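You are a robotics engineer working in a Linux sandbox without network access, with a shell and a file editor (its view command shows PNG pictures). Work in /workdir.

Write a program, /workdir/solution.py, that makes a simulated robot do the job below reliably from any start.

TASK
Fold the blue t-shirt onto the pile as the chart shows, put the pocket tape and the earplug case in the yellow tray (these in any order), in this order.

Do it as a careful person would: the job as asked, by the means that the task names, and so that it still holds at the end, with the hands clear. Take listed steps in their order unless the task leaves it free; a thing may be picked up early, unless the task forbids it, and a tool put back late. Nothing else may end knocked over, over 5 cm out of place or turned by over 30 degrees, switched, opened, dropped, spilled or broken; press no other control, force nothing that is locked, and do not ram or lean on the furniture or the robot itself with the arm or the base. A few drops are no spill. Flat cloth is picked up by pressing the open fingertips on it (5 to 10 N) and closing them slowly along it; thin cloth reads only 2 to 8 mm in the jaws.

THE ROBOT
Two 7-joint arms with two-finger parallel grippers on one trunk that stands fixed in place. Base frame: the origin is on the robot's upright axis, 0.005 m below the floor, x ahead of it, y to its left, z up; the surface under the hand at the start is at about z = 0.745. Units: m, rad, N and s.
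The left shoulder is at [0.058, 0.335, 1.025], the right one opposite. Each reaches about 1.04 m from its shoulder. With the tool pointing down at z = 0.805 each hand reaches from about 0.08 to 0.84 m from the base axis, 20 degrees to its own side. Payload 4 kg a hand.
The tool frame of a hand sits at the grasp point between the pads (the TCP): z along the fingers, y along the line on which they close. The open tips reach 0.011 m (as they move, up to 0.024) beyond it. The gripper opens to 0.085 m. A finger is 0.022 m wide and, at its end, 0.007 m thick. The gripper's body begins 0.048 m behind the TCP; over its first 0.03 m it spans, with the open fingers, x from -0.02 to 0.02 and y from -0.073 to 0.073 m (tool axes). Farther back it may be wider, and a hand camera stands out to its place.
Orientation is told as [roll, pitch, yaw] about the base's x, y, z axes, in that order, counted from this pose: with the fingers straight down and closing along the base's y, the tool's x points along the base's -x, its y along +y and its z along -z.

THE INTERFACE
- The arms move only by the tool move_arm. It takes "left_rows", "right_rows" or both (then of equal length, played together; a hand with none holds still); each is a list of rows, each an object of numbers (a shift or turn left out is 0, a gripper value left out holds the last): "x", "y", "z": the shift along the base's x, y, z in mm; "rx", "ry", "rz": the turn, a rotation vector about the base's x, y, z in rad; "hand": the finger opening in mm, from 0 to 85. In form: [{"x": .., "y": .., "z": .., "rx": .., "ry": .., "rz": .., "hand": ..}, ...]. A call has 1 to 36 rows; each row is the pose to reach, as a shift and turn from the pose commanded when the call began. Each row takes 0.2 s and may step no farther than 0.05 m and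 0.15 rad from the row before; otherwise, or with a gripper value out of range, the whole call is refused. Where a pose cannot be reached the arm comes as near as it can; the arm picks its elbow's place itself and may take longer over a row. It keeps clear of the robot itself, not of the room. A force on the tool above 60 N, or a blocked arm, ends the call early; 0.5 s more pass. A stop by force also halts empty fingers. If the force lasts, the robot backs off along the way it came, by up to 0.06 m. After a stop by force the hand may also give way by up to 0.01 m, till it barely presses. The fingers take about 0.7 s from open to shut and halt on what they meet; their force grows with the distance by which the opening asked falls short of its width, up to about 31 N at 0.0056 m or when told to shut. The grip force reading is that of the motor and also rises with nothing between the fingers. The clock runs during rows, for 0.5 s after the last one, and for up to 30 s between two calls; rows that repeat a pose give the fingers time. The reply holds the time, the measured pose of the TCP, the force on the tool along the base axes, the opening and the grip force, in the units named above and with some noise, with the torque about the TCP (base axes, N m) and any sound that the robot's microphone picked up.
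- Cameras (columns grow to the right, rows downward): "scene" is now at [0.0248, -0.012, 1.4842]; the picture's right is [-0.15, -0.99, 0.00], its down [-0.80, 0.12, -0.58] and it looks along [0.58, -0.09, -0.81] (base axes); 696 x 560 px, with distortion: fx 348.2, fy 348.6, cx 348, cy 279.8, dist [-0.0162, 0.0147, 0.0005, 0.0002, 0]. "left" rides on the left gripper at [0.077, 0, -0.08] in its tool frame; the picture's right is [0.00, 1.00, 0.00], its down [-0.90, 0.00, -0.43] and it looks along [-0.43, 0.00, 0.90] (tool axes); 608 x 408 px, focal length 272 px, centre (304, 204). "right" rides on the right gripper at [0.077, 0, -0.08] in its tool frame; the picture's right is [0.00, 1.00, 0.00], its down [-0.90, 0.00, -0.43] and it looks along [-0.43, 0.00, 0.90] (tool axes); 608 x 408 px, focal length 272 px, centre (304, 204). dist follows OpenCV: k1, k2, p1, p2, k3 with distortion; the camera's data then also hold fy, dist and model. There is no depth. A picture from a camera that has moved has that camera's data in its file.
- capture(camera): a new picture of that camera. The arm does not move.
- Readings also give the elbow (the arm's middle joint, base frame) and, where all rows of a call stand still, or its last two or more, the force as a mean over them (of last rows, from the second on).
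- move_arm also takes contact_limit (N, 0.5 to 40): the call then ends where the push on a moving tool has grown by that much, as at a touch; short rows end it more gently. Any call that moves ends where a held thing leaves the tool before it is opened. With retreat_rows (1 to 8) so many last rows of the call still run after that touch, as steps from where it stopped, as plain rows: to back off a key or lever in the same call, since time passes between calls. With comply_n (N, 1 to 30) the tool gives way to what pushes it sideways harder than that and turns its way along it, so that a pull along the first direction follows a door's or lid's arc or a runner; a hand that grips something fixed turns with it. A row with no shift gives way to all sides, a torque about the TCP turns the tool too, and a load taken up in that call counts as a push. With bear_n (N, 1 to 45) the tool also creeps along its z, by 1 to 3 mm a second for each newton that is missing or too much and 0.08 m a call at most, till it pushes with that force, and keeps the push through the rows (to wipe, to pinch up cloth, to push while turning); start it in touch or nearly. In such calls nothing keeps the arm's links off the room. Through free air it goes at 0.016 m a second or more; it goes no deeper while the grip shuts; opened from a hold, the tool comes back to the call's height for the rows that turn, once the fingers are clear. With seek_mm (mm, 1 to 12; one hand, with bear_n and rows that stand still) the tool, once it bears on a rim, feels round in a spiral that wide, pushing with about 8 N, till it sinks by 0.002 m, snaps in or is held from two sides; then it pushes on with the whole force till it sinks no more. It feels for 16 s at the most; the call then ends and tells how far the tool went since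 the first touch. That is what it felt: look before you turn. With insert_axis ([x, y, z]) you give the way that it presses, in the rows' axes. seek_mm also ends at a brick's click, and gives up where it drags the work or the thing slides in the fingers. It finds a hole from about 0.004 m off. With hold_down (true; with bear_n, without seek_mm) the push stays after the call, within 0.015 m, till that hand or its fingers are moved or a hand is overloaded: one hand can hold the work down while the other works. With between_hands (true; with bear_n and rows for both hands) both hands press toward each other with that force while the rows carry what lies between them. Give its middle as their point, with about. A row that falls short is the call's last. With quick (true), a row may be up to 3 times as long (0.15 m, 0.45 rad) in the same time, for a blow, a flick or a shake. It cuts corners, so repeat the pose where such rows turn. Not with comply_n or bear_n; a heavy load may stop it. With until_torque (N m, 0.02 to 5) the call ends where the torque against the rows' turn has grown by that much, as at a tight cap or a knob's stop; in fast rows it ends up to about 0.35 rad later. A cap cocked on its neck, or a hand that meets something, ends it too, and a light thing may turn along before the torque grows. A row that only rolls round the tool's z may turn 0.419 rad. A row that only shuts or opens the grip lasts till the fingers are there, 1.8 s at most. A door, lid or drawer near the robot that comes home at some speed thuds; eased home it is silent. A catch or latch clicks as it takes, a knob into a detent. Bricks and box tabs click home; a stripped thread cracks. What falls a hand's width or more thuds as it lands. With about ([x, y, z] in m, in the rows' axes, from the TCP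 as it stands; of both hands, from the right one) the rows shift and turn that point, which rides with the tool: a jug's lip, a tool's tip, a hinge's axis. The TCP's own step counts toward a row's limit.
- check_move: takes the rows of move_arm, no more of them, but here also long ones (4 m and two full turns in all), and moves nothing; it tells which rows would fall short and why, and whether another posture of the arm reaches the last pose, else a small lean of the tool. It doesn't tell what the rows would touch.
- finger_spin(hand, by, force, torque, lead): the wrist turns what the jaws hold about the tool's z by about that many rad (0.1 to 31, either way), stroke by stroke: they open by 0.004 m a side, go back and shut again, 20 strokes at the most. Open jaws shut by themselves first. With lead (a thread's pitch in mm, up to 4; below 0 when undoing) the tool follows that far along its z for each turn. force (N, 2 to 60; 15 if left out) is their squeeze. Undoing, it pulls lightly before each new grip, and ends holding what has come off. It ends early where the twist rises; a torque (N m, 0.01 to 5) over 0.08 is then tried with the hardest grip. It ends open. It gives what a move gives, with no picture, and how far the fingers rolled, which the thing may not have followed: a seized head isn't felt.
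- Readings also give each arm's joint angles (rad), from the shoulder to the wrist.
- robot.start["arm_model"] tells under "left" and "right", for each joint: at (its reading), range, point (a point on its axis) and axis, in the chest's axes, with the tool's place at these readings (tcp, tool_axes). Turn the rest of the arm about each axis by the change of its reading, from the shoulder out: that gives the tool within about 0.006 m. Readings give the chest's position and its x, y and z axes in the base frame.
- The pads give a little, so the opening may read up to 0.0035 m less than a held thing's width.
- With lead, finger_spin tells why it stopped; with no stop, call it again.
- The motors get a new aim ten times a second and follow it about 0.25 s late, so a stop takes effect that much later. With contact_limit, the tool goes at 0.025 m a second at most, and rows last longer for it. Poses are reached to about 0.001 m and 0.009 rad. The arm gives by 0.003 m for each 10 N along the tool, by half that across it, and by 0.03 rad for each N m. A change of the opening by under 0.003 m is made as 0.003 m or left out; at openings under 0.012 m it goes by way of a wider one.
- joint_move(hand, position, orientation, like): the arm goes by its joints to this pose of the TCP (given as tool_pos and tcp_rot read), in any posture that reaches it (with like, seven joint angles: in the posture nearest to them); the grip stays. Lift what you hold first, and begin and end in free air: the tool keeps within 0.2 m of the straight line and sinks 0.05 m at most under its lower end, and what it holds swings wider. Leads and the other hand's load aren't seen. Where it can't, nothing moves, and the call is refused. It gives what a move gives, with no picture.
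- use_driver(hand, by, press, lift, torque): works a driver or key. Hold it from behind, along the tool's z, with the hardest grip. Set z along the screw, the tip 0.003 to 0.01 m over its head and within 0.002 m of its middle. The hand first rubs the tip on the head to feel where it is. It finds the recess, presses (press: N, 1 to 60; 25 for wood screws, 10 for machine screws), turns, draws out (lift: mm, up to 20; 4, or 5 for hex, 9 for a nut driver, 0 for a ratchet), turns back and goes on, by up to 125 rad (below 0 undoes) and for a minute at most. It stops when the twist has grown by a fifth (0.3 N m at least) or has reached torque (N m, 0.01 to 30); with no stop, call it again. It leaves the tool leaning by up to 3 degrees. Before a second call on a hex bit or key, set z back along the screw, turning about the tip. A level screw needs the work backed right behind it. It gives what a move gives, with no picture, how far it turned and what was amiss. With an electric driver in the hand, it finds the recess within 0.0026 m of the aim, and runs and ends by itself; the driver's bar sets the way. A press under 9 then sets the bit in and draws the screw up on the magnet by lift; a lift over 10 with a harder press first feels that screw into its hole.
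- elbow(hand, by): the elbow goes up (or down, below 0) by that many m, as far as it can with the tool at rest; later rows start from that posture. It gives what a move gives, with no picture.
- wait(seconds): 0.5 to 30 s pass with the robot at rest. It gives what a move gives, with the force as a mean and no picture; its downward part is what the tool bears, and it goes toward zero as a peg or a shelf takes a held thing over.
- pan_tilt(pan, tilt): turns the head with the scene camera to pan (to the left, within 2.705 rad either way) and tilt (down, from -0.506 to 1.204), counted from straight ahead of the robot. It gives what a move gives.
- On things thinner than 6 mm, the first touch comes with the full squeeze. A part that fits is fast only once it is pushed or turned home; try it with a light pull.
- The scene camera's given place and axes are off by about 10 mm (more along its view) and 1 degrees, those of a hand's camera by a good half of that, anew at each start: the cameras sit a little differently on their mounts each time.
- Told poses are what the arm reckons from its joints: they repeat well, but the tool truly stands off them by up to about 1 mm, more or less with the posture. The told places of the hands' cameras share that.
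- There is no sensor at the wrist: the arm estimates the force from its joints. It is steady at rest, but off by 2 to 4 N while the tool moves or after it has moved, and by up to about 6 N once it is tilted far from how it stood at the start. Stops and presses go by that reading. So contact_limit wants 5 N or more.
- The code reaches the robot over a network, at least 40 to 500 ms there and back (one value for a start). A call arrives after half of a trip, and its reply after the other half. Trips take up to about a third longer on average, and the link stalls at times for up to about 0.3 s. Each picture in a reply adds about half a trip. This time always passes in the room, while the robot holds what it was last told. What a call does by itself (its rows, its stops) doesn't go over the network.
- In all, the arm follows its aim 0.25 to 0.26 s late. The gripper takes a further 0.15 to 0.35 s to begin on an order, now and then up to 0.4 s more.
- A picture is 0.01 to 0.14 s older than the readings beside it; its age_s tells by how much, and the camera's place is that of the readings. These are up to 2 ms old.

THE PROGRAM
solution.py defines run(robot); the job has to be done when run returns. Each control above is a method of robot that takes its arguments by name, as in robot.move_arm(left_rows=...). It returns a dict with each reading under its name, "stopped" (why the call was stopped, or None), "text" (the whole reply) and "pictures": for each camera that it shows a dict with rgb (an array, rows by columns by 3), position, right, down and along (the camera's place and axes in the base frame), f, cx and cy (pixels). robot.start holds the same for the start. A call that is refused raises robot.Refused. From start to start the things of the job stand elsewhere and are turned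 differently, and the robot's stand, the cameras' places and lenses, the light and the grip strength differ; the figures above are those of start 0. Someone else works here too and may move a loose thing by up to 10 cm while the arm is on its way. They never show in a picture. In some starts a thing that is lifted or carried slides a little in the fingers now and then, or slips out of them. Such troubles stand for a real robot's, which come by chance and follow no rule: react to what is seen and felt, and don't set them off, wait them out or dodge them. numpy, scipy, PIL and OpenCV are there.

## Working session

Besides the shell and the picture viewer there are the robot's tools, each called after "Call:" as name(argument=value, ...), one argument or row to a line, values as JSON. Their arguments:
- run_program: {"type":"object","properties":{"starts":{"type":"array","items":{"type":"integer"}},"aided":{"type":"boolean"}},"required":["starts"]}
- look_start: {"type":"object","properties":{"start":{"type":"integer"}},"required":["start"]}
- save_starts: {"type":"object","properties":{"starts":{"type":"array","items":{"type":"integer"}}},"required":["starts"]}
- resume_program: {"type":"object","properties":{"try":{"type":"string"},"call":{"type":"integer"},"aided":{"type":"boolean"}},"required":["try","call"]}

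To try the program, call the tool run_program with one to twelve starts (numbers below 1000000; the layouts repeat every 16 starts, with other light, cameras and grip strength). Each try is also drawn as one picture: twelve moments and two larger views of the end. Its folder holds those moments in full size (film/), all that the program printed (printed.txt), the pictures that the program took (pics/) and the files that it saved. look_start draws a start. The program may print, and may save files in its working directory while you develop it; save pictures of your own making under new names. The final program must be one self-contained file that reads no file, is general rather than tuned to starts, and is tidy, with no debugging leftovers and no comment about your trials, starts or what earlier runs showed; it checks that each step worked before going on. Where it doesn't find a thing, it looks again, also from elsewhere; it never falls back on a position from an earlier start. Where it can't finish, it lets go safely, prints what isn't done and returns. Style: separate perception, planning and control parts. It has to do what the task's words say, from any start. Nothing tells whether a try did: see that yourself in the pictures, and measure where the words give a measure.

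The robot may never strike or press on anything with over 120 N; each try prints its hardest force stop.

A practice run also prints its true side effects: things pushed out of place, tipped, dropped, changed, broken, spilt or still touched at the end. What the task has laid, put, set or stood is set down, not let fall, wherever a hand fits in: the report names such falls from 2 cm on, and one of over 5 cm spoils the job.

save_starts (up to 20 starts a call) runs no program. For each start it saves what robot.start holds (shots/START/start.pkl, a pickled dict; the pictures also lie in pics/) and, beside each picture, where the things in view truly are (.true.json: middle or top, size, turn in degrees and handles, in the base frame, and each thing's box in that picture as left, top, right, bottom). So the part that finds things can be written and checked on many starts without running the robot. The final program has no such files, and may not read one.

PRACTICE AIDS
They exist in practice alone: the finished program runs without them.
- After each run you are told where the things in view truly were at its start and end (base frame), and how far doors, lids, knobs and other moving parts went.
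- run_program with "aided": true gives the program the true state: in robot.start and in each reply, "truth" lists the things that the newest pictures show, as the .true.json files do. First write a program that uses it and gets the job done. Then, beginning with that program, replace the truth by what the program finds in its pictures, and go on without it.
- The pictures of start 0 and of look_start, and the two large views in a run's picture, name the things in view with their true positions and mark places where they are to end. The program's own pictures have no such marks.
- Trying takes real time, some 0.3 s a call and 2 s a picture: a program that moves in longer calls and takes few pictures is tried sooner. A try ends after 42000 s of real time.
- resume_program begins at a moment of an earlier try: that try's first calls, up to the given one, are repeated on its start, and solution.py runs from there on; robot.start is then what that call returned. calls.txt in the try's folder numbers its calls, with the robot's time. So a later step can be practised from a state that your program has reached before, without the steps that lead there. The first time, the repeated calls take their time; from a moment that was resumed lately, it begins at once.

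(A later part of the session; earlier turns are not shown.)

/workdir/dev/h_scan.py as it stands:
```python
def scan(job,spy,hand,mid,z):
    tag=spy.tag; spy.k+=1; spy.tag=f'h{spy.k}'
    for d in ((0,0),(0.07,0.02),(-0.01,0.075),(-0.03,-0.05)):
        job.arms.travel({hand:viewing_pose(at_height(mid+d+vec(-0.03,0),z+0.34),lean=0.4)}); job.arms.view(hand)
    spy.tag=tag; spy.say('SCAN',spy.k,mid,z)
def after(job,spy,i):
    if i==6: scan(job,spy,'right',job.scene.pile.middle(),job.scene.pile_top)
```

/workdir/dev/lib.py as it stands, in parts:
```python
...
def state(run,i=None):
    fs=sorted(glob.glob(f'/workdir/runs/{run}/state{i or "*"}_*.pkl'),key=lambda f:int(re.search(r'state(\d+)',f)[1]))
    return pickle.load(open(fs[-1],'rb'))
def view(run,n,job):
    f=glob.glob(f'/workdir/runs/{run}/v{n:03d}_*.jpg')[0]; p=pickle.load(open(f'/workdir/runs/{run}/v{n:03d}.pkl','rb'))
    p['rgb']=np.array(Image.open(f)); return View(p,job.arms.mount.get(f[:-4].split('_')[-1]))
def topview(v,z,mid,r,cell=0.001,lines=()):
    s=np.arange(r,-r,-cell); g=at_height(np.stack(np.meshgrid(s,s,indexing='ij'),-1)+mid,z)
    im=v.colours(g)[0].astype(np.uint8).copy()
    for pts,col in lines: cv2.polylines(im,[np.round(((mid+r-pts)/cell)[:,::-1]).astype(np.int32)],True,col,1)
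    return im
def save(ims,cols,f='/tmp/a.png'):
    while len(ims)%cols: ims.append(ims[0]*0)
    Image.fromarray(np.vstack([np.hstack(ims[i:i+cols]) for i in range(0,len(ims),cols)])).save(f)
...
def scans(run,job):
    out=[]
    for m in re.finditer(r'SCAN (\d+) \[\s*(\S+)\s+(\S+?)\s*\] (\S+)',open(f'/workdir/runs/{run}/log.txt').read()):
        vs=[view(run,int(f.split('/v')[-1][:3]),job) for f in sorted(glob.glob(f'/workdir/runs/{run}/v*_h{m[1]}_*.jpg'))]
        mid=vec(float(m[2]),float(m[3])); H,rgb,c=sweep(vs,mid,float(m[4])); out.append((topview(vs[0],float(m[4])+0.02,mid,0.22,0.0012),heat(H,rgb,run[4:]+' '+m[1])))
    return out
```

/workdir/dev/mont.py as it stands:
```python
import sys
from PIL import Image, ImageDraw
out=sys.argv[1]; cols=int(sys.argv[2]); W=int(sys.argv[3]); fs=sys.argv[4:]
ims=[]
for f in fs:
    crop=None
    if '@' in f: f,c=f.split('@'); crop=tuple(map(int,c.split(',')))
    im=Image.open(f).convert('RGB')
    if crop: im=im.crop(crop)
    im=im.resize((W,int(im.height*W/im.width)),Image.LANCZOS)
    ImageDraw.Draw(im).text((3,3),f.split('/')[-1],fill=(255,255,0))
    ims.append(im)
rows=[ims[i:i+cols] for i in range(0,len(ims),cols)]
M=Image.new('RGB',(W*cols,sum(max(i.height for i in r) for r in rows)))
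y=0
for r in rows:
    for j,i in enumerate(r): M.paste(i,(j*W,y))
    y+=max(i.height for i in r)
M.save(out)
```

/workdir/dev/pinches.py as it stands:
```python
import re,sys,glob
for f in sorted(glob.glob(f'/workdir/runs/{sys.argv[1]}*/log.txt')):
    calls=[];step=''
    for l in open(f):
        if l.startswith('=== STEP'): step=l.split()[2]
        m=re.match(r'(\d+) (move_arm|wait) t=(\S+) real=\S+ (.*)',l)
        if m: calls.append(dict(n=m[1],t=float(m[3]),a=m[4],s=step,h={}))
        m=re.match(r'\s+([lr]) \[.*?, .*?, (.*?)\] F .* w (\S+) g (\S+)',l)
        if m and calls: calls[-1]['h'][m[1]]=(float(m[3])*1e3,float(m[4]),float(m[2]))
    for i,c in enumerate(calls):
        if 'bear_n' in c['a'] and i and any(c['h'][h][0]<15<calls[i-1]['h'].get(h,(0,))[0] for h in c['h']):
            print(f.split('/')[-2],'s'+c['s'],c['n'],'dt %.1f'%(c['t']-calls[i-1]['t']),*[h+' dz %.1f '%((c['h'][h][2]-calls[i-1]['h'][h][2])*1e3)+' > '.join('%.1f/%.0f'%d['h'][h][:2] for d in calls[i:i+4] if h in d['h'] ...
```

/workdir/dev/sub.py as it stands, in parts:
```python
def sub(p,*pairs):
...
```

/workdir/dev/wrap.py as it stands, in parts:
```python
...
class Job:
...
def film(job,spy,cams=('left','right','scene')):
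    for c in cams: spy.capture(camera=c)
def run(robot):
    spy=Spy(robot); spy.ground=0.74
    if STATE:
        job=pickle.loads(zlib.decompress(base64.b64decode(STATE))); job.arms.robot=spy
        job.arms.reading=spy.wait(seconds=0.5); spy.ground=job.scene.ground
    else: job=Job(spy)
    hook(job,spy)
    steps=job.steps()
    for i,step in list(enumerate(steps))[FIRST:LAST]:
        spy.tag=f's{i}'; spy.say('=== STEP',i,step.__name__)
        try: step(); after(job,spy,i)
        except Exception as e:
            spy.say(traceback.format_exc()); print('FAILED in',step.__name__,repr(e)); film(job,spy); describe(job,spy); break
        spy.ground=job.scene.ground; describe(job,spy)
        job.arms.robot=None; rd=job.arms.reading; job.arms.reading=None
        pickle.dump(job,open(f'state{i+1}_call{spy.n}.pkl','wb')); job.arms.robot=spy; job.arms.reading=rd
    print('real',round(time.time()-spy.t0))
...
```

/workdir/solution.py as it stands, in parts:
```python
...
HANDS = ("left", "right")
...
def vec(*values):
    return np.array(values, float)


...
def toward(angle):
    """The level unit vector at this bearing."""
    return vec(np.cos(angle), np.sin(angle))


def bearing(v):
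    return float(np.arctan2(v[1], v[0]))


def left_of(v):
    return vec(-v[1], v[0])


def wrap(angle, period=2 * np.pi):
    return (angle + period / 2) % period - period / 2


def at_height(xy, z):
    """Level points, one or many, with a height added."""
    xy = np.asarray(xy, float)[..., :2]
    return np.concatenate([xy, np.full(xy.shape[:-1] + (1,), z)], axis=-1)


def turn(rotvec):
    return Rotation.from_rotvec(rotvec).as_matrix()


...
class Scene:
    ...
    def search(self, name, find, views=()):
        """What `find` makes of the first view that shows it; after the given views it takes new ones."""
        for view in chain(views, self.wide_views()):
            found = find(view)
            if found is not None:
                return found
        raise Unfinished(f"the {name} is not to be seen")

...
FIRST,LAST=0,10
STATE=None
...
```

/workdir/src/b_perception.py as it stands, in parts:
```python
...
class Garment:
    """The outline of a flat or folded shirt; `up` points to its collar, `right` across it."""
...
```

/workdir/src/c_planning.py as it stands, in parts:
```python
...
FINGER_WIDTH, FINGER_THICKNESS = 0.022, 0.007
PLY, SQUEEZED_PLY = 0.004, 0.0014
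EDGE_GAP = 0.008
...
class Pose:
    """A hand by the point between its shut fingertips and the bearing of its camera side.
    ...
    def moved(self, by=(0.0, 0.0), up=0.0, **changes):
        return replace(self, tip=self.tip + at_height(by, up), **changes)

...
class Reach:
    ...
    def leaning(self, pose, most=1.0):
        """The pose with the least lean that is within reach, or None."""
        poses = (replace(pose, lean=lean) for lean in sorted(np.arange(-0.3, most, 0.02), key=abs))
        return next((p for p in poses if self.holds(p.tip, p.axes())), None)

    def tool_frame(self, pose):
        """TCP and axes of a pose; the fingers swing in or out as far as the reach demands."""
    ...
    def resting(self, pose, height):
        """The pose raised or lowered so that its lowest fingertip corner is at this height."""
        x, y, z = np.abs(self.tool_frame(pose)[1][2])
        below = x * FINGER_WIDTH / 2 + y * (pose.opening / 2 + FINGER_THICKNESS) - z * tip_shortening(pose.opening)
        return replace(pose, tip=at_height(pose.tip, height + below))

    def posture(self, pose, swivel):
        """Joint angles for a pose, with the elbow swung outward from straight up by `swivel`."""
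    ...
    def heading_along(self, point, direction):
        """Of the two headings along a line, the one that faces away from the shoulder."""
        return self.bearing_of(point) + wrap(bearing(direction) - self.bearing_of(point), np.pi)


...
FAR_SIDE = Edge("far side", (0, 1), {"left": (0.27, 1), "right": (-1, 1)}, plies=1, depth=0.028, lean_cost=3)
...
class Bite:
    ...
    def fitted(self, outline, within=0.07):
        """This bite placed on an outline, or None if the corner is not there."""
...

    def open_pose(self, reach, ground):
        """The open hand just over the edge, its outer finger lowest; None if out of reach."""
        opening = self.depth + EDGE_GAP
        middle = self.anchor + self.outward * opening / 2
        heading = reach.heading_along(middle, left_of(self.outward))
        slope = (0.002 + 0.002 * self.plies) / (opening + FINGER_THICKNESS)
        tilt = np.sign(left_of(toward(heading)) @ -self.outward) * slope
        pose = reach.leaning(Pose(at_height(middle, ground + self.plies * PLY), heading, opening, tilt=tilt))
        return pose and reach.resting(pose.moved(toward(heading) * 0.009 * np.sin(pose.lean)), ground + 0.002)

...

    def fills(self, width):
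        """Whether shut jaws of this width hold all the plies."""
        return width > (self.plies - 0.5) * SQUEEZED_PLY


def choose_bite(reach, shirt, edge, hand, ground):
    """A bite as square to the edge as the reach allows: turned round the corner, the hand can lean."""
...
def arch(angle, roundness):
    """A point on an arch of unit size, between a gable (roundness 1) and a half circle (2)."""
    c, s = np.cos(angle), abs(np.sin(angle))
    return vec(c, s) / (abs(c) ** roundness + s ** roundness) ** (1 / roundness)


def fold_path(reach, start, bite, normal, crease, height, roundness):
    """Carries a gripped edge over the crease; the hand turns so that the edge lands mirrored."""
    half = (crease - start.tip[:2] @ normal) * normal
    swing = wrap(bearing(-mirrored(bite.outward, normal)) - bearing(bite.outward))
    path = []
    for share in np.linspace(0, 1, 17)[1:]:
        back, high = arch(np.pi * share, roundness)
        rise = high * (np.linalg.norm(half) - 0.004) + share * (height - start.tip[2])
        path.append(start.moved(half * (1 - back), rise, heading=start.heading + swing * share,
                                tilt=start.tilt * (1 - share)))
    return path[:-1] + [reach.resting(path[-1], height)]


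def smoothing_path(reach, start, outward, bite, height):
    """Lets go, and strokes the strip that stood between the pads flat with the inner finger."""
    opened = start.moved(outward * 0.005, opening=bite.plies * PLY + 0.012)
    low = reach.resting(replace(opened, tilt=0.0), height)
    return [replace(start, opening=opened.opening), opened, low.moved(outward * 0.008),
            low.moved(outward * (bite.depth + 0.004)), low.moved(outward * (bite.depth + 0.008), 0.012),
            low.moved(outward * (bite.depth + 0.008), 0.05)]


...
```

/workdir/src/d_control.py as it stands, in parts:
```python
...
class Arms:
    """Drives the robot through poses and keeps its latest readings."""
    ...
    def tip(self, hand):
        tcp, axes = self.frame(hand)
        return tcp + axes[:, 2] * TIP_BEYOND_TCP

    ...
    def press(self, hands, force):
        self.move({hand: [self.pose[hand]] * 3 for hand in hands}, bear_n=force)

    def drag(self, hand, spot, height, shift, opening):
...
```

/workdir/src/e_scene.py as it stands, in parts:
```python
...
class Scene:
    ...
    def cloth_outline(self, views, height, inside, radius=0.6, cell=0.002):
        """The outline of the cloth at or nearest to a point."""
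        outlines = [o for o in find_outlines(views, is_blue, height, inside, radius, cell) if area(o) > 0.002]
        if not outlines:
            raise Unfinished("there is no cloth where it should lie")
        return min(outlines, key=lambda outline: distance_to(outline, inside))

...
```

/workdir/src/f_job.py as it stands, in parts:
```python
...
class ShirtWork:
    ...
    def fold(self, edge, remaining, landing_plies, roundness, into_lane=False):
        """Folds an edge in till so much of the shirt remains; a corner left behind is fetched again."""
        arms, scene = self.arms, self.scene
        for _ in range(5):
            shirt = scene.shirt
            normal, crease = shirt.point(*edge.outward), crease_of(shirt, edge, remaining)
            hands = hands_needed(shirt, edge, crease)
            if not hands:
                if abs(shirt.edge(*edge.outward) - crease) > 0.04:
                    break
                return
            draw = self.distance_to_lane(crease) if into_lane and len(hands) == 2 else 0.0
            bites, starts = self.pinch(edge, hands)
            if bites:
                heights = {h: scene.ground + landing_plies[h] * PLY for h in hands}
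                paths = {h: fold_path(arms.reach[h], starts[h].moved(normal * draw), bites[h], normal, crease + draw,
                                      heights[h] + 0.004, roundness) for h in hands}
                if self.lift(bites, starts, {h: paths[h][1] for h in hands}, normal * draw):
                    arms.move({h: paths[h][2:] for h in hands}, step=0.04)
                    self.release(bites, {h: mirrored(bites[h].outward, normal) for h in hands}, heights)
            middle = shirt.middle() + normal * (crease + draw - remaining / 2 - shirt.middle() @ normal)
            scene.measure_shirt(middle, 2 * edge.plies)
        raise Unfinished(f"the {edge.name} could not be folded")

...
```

View /tmp/a.png

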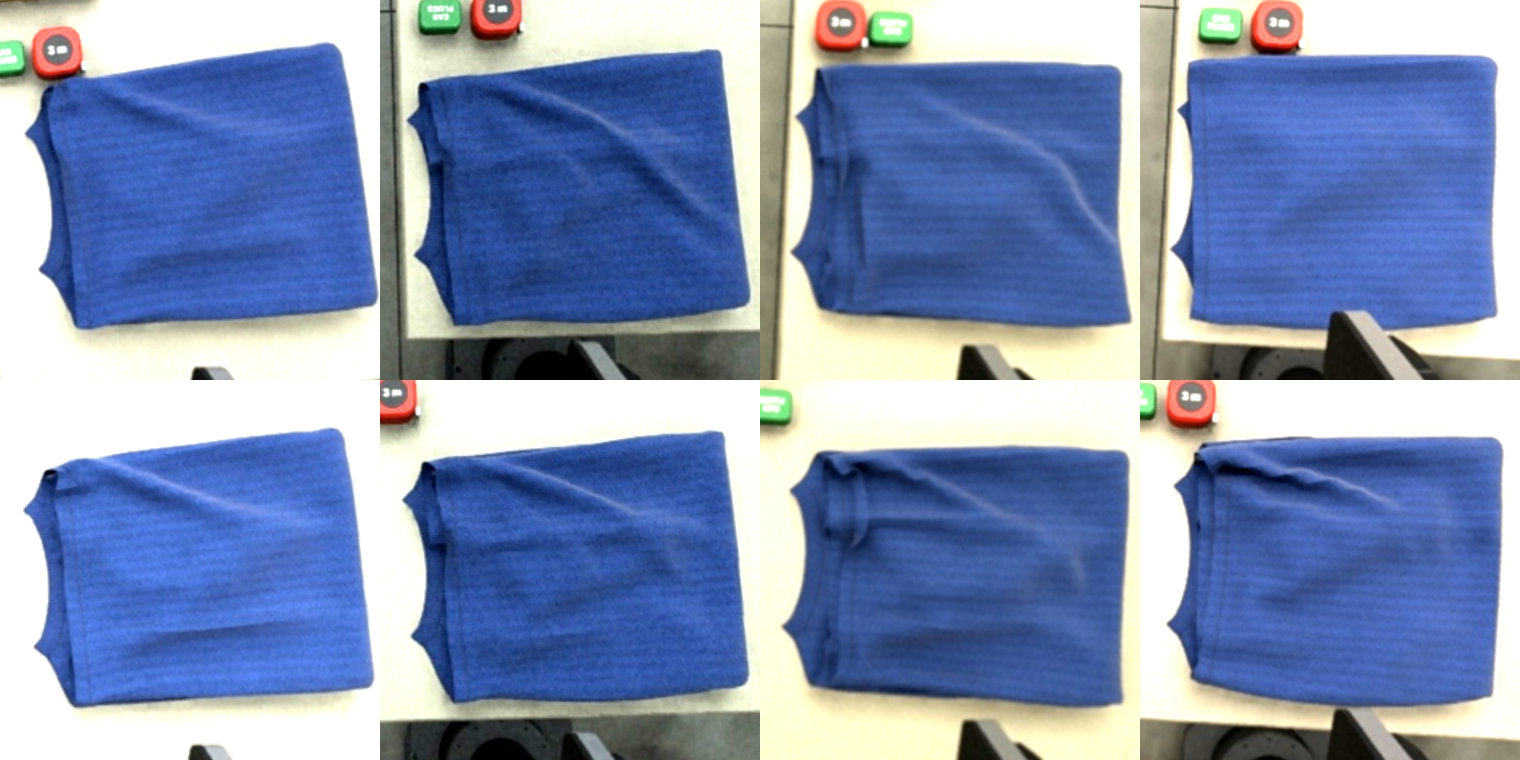

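```bash
cd /workdir && cat > /tmp/e.py <<'E'
exec(open('/workdir/dev/sub.py').read())
sub('c_planning.py',(('    def open_pose(self, reach, ground):','    def fills('),'''    def tilt(self, heading, opening):
        """The tilt at which the outer finger touches the table while the inner one stands on the cloth."""
        slope = (0.002 + 0.002 * self.plies) / (max(opening, 0.02) + FINGER_THICKNESS)
        return np.sign(left_of(toward(heading)) @ -self.outward) * slope

    def open_pose(self, reach, ground):
        """The open hand just over the edge; None if that is out of reach."""
        opening = self.depth + EDGE_GAP
        middle = self.anchor + self.outward * opening / 2
        heading = reach.heading_along(middle, left_of(self.outward))
        pose = reach.leaning(Pose(at_height(middle, ground + self.plies * PLY), heading, opening,
                                  tilt=self.tilt(heading, opening)))
        return pose and reach.resting(pose.moved(toward(heading) * 0.009 * np.sin(pose.lean)), ground + 0.002)

    def closing_path(self, start):
        """Shuts the hand slowly; the inner finger stays where it stands and the outer one on the table."""
        gaps = [*np.arange(start.opening, 0.012, -0.006)[1:], 0.0, 0.0]
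        return [start.moved(-self.outward * (start.opening - max(gap, self.plies * PLY)) / 2, opening=gap,
                            tilt=self.tilt(start.heading, gap)) for gap in gaps]

'''),
(('def fold_path(','def smoothing_path'),'''def fold_path(reach, start, normal, crease, height, roundness):
    """Carries a gripped edge over the crease; the hand turns and leans as the edge does on its way."""
    half = (crease - start.tip[:2] @ normal) * normal
    edge = toward(start.heading)
    path = []
    for share in np.linspace(0, 1, 17)[1:]:
        back, high = arch(np.pi * share, roundness)
        rise = high * (np.linalg.norm(half) - 0.004) + share * (height - start.tip[2])
        turned = turn(at_height(-left_of(normal), 0) * np.pi * share) @ at_height(edge, 0)
        path.append(start.moved(half * (1 - back), rise, heading=start.heading + wrap(bearing(turned) - start.heading),
                                lean=start.lean + np.arcsin(turned[2]), tilt=start.tilt * (1 - share)))
    return path[:-1] + [reach.resting(path[-1], height)]


'''))
sub('f_job.py',('starts[h].moved(normal * draw), bites[h], normal,','starts[h].moved(normal * draw), normal,'))
sub('d_control.py',('''        self.move({hand: [self.pose[hand]] * 3 for hand in hands}, bear_n=force)
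''','''        """Bears down with the fingertips till what is under them gives no more."""
        for _ in range(4):
            before = {hand: self.pose[hand] for hand in hands}
            self.move({hand: [pose] * 3 for hand, pose in before.items()}, bear_n=force)
            if all(pose.tip[2] - self.tip(hand)[2] < 0.0035 for hand, pose in before.items()):
                return
'''))
E
python3 /tmp/e.py
cat > dev/build.py <<'E'
"""build.py final | dev FIRST LAST [state.pkl,state.pkl|-] [hook.py ...]   (FIRST is taken from the state's name if one is given)"""
import sys,glob,base64,zlib,re
src=''.join(open(f).read() for f in sorted(glob.glob('/workdir/src/*.py')))
if sys.argv[1]=='dev':
    st=[]
    if len(sys.argv)>4 and sys.argv[4]!='-':
        for f in sys.argv[4].split(','):
            f,=glob.glob(f); print(f)
            st.append((int(re.search(r'state(\d+)',f)[1]),base64.b64encode(zlib.compress(open(f,'rb').read())).decode()))
    src+=open('/workdir/dev/wrap.py').read()+f'\nFIRST,LAST={sys.argv[2]},{sys.argv[3]}\nSTATE={st!r}\n'
    for f in sys.argv[5:]: src+=open(f).read()
compile(src,'solution.py','exec'); open('/workdir/solution.py','w').write(src)
E
python3 - <<'E'
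s=open('/workdir/dev/wrap.py').read()
s=s.replace('''        job=pickle.loads(zlib.decompress(base64.b64decode(STATE))); job.arms.robot=spy
        job.arms.reading=spy.wait(seconds=0.5); spy.ground=job.scene.ground
    else: job=Job(spy)''','''        rd=spy.wait(seconds=0.5)
        first,job=min(((i,pickle.loads(zlib.decompress(base64.b64decode(s)))) for i,s in STATE),key=lambda x:sum(np.linalg.norm(x[1].arms.reach[h].tool_frame(x[1].arms.pose[h])[0]-rd[h+'_tool_pos']) for h in HANDS))
        job.arms.robot=spy; job.arms.reading=rd; spy.ground=job.scene.ground
    else: job=Job(spy); first=FIRST''').replace('[FIRST:LAST]','[first:LAST]')
open('/workdir/dev/wrap.py','w').write(s)
E
cat > dev/h_film.py <<'E'
def hook(job,spy):
    def shot(name,cams=('left','right')):
        tag=spy.tag; spy.tag='f'+tag[1:]+name; film(job,spy,cams); spy.tag=tag
    old=Arms.move
    def move(self,paths,step=0.045,**o):
        n=len(next(iter(paths.values())))
        if len(paths)==2 and n>=13 and not o:
            cuts=[0,1,4,n] if spy.tag=='s6' else [0,6,11,n]
            for a,b in zip(cuts,cuts[1:]):
                old(self,{h:p[a:b] for h,p in paths.items()},step); shot(f'p{b}',('left','right','scene'))
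        else: old(self,paths,step,**o)
    Arms.move=move
    for name in ('scoop','lift','release'):
        def wrapped(self,*a,_f=getattr(ShirtWork,name),_n=name):
            r=_f(self,*a); shot(_n); return r
        setattr(ShirtWork,name,wrapped)
E
python3 dev/build.py dev 0 7 'runs/018_start7/state3_*,runs/018_start12/state5_*' dev/h_film.py dev/h_scan.py
cat > /tmp/t.py <<'E'
exec(open('/workdir/dev/lib.py').read())
j=state('018_start7',3); r=j.arms.reach['left']
for p in fold_path(r,Pose(vec(0.85,0.09,0.745),-1.05,0,0.45,-0.1),vec(1,0),0.68,0.76,1.45)[::2]: print(p,r.posture(p,0.6))
E
python3 /tmp/t.py
```

```text
runs/018_start7/state3_call78.pkl
runs/018_start12/state5_call129.pkl
Pose(tip=array([0.84 , 0.09 , 0.777]), heading=-1.0583326102683215, opening=0, lean=np.float64(0.5472243938541947), tilt=np.float64(-0.09375)) [-0.008  1.361 -0.615  0.464  0.11   1.089  0.935]
Pose(tip=array([0.805, 0.09 , 0.83 ]), heading=-1.1257603294506453, opening=0, lean=np.float64(0.7300832578555141), tilt=np.float64(-0.08125)) [-0.171  1.198 -0.649  0.856 -0.104  0.875  1.144]
Pose(tip=array([0.764, 0.09 , 0.872]), heading=-1.2622857552320188, opening=0, lean=np.float64(0.8765311186466231), tilt=np.float64(-0.06875)) [-0.278  1.128 -0.672  1.026 -0.33   0.878  1.44 ]
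Pose(tip=array([0.712, 0.09 , 0.907]), heading=-1.4593523481679387, opening=0, lean=np.float64(0.959808789134533), tilt=np.float64(-0.05625)) [-0.328  1.097 -0.682  1.058 -0.42   1.051  1.633]
Pose(tip=array([0.648, 0.09 , 0.909]), heading=-1.6822403054218544, opening=0, lean=np.float64(0.959808789134533), tilt=np.float64(-0.043750000000000004)) [-0.333  1.084 -0.687  1.084 -0.387  1.208  1.758]
Pose(tip=array([0.596, 0.09 , 0.878]), heading=-1.8793068983577739, opening=0, lean=np.float64(0.8765311186466233), tilt=np.float64(-0.03125)) [-0.299  1.084 -0.688  1.128 -0.27   1.265  1.84 ]
Pose(tip=array([0.555, 0.09 , 0.839]), heading=-2.015832324139148, opening=0, lean=np.float64(0.7300832578555141), tilt=np.float64(-0.018750000000000003)) [-0.261  1.048 -0.705  1.251 -0.113  1.186  1.855]
Pose(tip=array([0.52, 0.09, 0.79]), heading=-2.083260043321472, opening=0, lean=np.float64(0.5472243938541949), tilt=np.float64(-0.00625)) [-0.221  1.006 -0.728  1.443  0.083  0.987  1.76 ]
```

Call:
resume_program(
  try="018_start7",
  call=78,
  aided=true,
)

```text
start 7: the program ran to its end; ended at 453 s after 159 calls; force stops 0; side effects: ww tray was pushed out of place; ww pile was pushed out of place; picture: runs/019_start7/film.png
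truly, at the start (base frame, m): blue t-shirt middle [0.683, -0.25, 0.741], its own corners (two of the hem, then the upper outer ends) [[0.912, -0.63, 0.741], [0.415, -0.604, 0.741], [0.331, -0.049, 0.74], [1.054, -0.087, 0.74]], the middle of its top edge [0.699, 0.063, 0.74], 100% lying open; pocket tape middle [0.365, 0.161, 0.752], turned 124.0 degrees; yellow tray top [0.51, 0.185, 0.743], turned -93.0 degrees; earplug case middle [0.355, 0.285, 0.749], turned 135.0 degrees; yellow tray middle [0.51, 0.185, 0.754], turned -93.0 degrees
truly, at the end (base frame, m): blue t-shirt middle [0.489, -0.297, 0.79], its own corners (two of the hem, then the upper outer ends) [[0.665, -0.261, 0.799], [0.605, -0.413, 0.788], [0.498, -0.25, 0.798], [0.476, -0.332, 0.783]], the middle of its top edge [0.654, -0.308, 0.788], 27% lying open; pocket tape middle [0.721, 0.344, 0.752], turned -93.0 degrees; yellow tray top [0.866, 0.294, 0.743], turned -93.0 degrees; earplug case middle [0.719, 0.29, 0.749], turned 87.0 degrees; folded t-shirt middle [0.506, -0.294, 0.768], turned -93.0 degrees; folded t-shirt middle [0.523, -0.304, 0.748], turned -96.0 degrees
real 2284
```

Call:
resume_program(
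  try="018_start12",
  call=129,
  aided=true,
)

```text
start 12: the program ran to its end; ended at 362 s after 69 calls; force stops 0; side effects: ww tray was pushed out of place; ww pile was pushed out of place; picture: runs/020_start12/film.png
truly, at the start (base frame, m): blue t-shirt middle [0.762, -0.294, 0.747], its own corners (two of the hem, then the upper outer ends) [[0.992, -0.673, 0.747], [0.495, -0.649, 0.747], [0.41, -0.094, 0.747], [1.133, -0.13, 0.746]], the middle of its top edge [0.778, 0.019, 0.747], 100% lying open; pocket tape middle [0.456, 0.038, 0.758], turned -86.0 degrees; yellow tray top [0.589, 0.14, 0.749], turned -93.0 degrees; earplug case middle [0.491, 0.26, 0.755], turned -162.0 degrees; yellow tray middle [0.589, 0.14, 0.76], turned -93.0 degrees
truly, at the end (base frame, m): blue t-shirt middle [0.531, -0.304, 0.796], its own corners (two of the hem, then the upper outer ends) [[0.713, -0.243, 0.8], [0.689, -0.399, 0.799], [0.521, -0.27, 0.811], [0.566, -0.285, 0.797]], the middle of its top edge [0.686, -0.283, 0.79], 29% lying open; pocket tape middle [0.733, 0.245, 0.758], turned -93.0 degrees; yellow tray top [0.88, 0.257, 0.749], turned -93.0 degrees; earplug case middle [0.735, 0.307, 0.755], turned -93.0 degrees; folded t-shirt middle [0.547, -0.304, 0.774], turned -89.0 degrees; folded t-shirt middle [0.563, -0.309, 0.754], turned -92.0 degrees
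real 628
```

```bash
cd /workdir; ls runs | tail -3
```

```text
018_start8
019_start7
020_start12
```

```bash
cd /workdir && python3 dev/pinches.py 019; python3 dev/pinches.py 020; ls runs/019_start7/*_f*.jpg | xargs -n1 basename | tr '\n' ' '; R=runs/019_start7; python3 dev/mont.py /tmp/a.png 3 520 $R/v*_f3*_left.jpg $(ls $R/v*_s3_left.jpg | tail -1) $(ls $R/v*_f3p6_scene.jpg)@100,130,400,330 $(ls $R/v*_f3p11_scene.jpg)@100,130,400,330
```

```text
019_start7 s3 17 dt 2.6 l dz -0.2 1.6/33 > 1.6/33 > 1.6/33 | r dz 0.8 4.0/7 > 2.4/33 > 2.4/33 > 2.4/33 |
019_start7 s4 61 dt 2.0 l dz 0.7 6.4/5 > 3.6/25 > 3.6/26 > 3.6/25 | r dz 0.8 5.6/3 > 3.6/33 > 3.6/33 > 3.6/33 |
019_start7 s6 123 dt 3.9 l dz 6.9 8.0/25 > 6.8/22 > 6.8/22 > 6.8/21 | r dz 8.4 7.6/32 > 7.6/31 > 7.2/30 > 7.2/30 |
020_start12 s6 36 dt 3.4 l dz 5.4 8.8/23 > 8.2/22 > 7.5/20 > 7.5/21 | r dz 5.9 8.5/23 > 8.2/23 > 8.2/22 > 8.2/22 |
v020_f3scoop_left.jpg v021_f3scoop_right.jpg v023_f3lift_left.jpg v024_f3lift_right.jpg v026_f3p6_left.jpg v027_f3p6_right.jpg v028_f3p6_scene.jpg v030_f3p11_left.jpg v031_f3p11_right.jpg v032_f3p11_scene.jpg v034_f3p14_left.jpg v035_f3p14_right.jpg v036_f3p14_scene.jpg v038_f3release_left.jpg v039_f3release_right.jpg v064_f4scoop_left.jpg v065_f4scoop_right.jpg v067_f4lift_left.jpg v068_f4lift_right.jpg v070_f4p6_left.jpg v071_f4p6_right.jpg v072_f4p6_scene.jpg v074_f4p11_left.jpg v075_f4p11_right.jpg v076_f4p11_scene.jpg v078_f4p14_left.jpg v079_f4p14_right.jpg v080_f4p14_scene.jpg v082_f4release_left.jpg v083_f4release_right.jpg v125_f6scoop_left.jpg v126_f6scoop_right.jpg v128_f6lift_left.jpg v129_f6lift_right.jpg v131_f6p1_left.jpg v132_f6p1_right.jpg v133_f6p1_scene.jpg v135_f6p4_left.jpg v136_f6p4_right.jpg v137_f6p4_scene.jpg v139_f6p13_left.jpg v140_f6p13_right.jpg v141_f6p13_scene.jpg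 v143_f6release_left.jpg v144_f6release_right.jpg 
```

View /tmp/a.png

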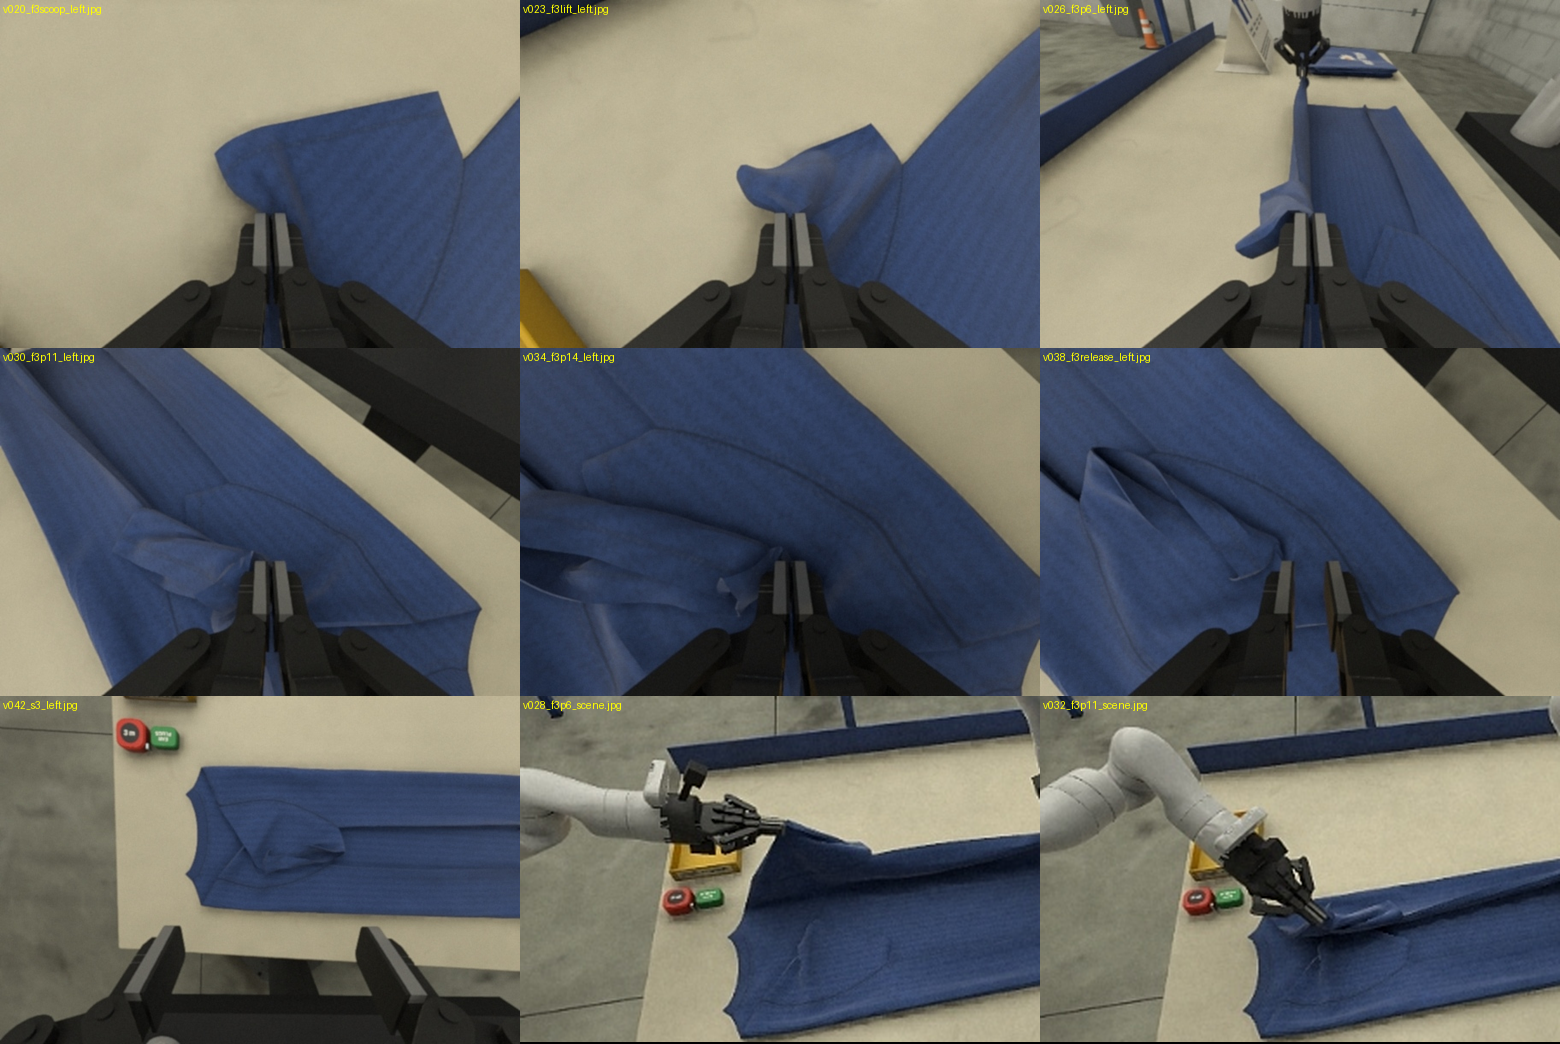

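```bash
cd /workdir && sed -n '/STEP 3/,/STEP 4/p' runs/019_start7/log.txt | sed -n '18,42p' | grep -v "  r \[" | cut -c1-130; cat > /tmp/t.py <<'E'
exec(open('/workdir/dev/lib.py').read())
run='019_start7'; j=state(run); s=j.scene
fs=sorted(glob.glob(f'runs/{run}/v*_s3_*.jpg')); ns=[int(f.split('/v')[-1][:3]) for f in fs]; print(ns)
sh=Garment(s.cloth_outline([view(run,n,j) for n in ns[:2]],s.ground+0.003,vec(0.6,-0.1)),vec(0,1))
r=j.arms.reach['left']; b=choose_bite(r,sh,FAR_SIDE,'left',s.ground); v=view(run,ns[2],j)
o=s.cloth_outline([v],s.ground+0.003,b.anchor,0.12,0.0007); b2=b.fitted(o,0.05); p=b2.open_pose(r,s.ground); print(b,b2,p,sep='\n')
def sq(p,r=0.002): return p[:2]+np.array([[r,r],[r,-r],[-r,-r],[-r,r]])
L=[(o,(255,0,0)),(sq(b2.corner),(0,255,0)),(sq(b2.anchor),(255,255,0)),(sq(p.tip),(255,255,255))]
save([topview(v,s.ground+0.003,b.anchor,0.1,0.0005,L),topview(view(run,20,j),s.ground+0.003,b.anchor,0.1,0.0005,L)],2,'/tmp/b.png')
E
python3 /tmp/t.py; R=runs/019_start7; python3 dev/mont.py /tmp/a.png 4 390 $R/v*_f4{scoop,lift,p6,p11,p14,release}_{left,right}.jpg $R/v*_f6{scoop,lift,p1,p4,p13,release}_{left,right}.jpg
```

```text
      l [0.8252, 0.1315, 0.8712] F [1.4, -0.9, -0.2] w 0.0852 g 0.1 q [-0.   1.3 -1.2  0.4  0.9  1.3  0.4]
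11 joint_move t=199.1 real=128 {'hand': 'left'}
      l [0.8251, 0.1303, 0.8723] F [0.2, -2.0, -0.2] w 0.0852 g 0.1 q [ 0.   1.2 -0.6  0.4  0.3  1.2  0.6]
12 move_arm t=200.9 real=130 {'left_rows': 3, 'right_rows': 3}
      l [0.826, 0.131, 0.8268] F [3.0, -1.2, 0.4] w 0.0852 g 0.0 q [ 0.   1.3 -0.6  0.5  0.3  1.2  0.6]
13 capture left
14 capture right
15 move_arm t=204.4 real=145 {'left_rows': 5, 'right_rows': 5}
      l [0.8553, 0.1158, 0.768] F [0.7, -1.5, 1.3] w 0.0364 g 0.2 q [ 0.   1.4 -0.7  0.4  0.3  1.   0.7]
16 move_arm t=205.9 real=160 {'left_rows': 3, 'right_rows': 3, 'bear_n': 7}
      l [0.8579, 0.1142, 0.7656] F [-1.8, -0.7, 6.9] w 0.0364 g 0.2 q [ 0.   1.4 -0.7  0.4  0.3  1.   0.7]
17 move_arm t=208.5 real=209 {'left_rows': 6, 'right_rows': 6, 'bear_n': 7}
      l [0.8489, 0.1033, 0.7654] F [2.5, 1.5, 6.3] w 0.0016 g 33.4 q [ 0.   1.4 -0.7  0.4  0.3  1.   0.6]
18 move_arm t=210.5 real=251 {'right_rows': 2}
19 move_arm t=211.8 real=281 {'left_rows': 2, 'right_rows': 2}
      l [0.8462, 0.1015, 0.7738] F [2.4, 0.3, 0.1] w 0.0016 g 33.0 q [ 0.   1.4 -0.7  0.5  0.3  1.   0.6]
20 capture left
21 capture right
[8, 9, 13, 14, 42, 43]
Bite(corner=array([0.838, 0.126]), corner_points=array([0.973, 0.231]), outward=array([0.785, 0.619]), depth=0.028, plies=1, anchor=array([0.815, 0.112]))
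Bite(corner=array([0.881, 0.102]), corner_points=array([0.973, 0.231]), outward=array([0.785, 0.619]), depth=0.028, plies=1, anchor=array([0.845, 0.099]))
Pose(tip=array([0.862, 0.106, 0.747]), heading=-0.903460952792061, opening=0.036000000000000004, lean=np.float64(0.5600000000000007), tilt=np.float64(-0.09302325581395349))
```

View /tmp/b.png

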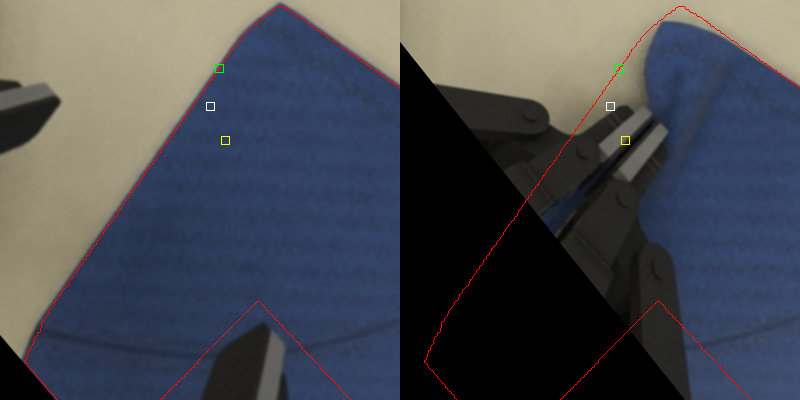

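View /tmp/a.png

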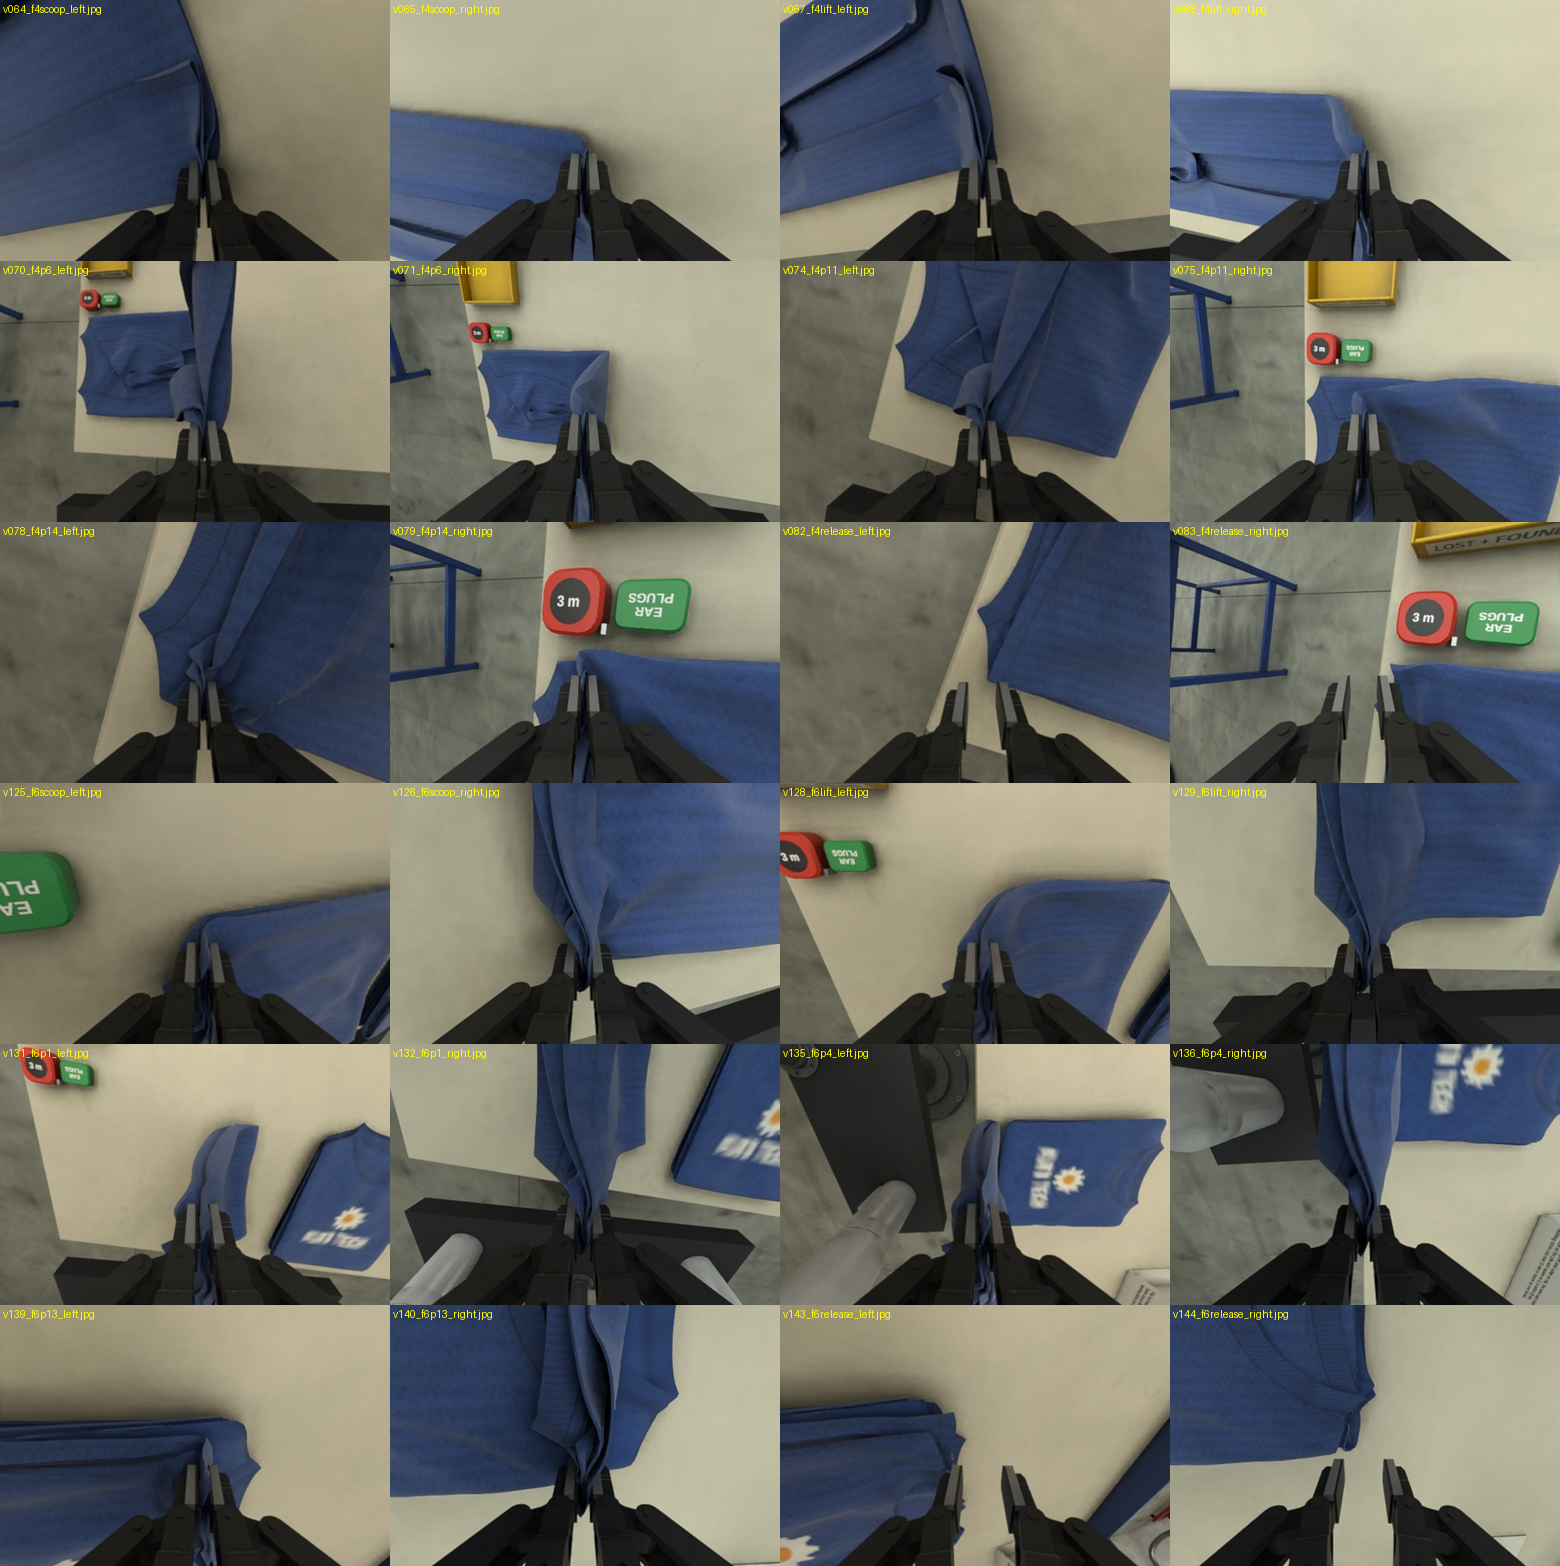

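```bash
cd /workdir && cat > dev/stack.py <<'E'
"""stack.py RUNPREFIX...: the shirt on the pile with the bare pile's outline (red), true corners (yellow), height map"""
exec(open('/workdir/dev/lib.py').read())
import ast
def sq(p,r=0.002): return np.array(p[:2])+np.array([[r,r],[r,-r],[-r,-r],[-r,r]])
ims=[]
for d in sorted(sum((glob.glob(f'/workdir/runs/{a}*') for a in sys.argv[1:]),[])):
    run=d.split('/')[-1]
    if not glob.glob(d+'/state7_*'): continue
    j=state(run,7); s=j.scene; pile=state(run,6).scene.pile
    log=open(d+'/log.txt').read().split('=== STEP 6')[1].split('=== STEP 7')[0]
    L=[(pile.outline,(255,0,0))]
    m=re.search(r'true blue t-shirt (.*)',log)
    if m:
        t=ast.literal_eval(m[1]); L+=[(sq(p),(255,255,0)) for p in t['corners']+[t['neck']]]+[(sq(p),(0,255,0)) for p in t['own_corners']]
        loc=lambda p:np.round((np.array(p)[...,:2]-pile.middle())@np.column_stack([pile.up,pile.right])*1e3).astype(int).tolist()
        print(run,'pile %.3f %.3f stack %.3f %.3f'%(pile.length,pile.width,s.pile.length,s.pile.width),'corners',loc(t['corners']),'hem',loc(t['own_corners'][:2]),'neck',loc(t['neck']),'top',round((t['top_z']-s.pile_top)*1e3),'true pile',[loc(ast.literal_eval(x)['centre']) for x in re.findall(r'true folded t-shirtTrue (.*)',log)])
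    f=sorted(glob.glob(d+f'/v*_s6_right.jpg'))[-1]; v=view(run,int(f.split('/v')[-1][:3]),j); v.rgb=np.clip((v.rgb-15)*1.8,0,255)
    sc=scans(run,j)
    ims+=[topview(v,s.pile_top+0.012,pile.middle(),0.22,0.0012,L)]+[x[1] for x in sc[:1]]
save(ims,4)
E
python3 dev/stack.py 019 020 018_start2 018_start7
```

```text
018_start2 pile 0.350 0.269 stack 0.343 0.282 corners [[165, -132], [-164, -133], [-154, 149], [164, 127]] hem [[164, -45], [118, 107]] neck [147, -2] top 36 true pile [[2, -1]]
018_start7 pile 0.350 0.268 stack 0.344 0.280 corners [[151, -140], [-161, -137], [-173, 133], [151, 124]] hem [[150, -61], [97, 113]] neck [141, -3] top 40 true pile [[0, -1]]
019_start7 pile 0.350 0.268 stack 0.342 0.283 corners [[167, -128], [-168, -138], [-167, 140], [160, 132]] hem [[157, -42], [106, 113]] neck [149, 5] top 39 true pile [[0, 0]]
020_start12 pile 0.350 0.268 stack 0.340 0.293 corners [[168, -141], [-163, -136], [-155, 138], [168, 135]] hem [[168, -61], [143, 95]] neck [141, -21] top 38 true pile [[2, -1]]
```

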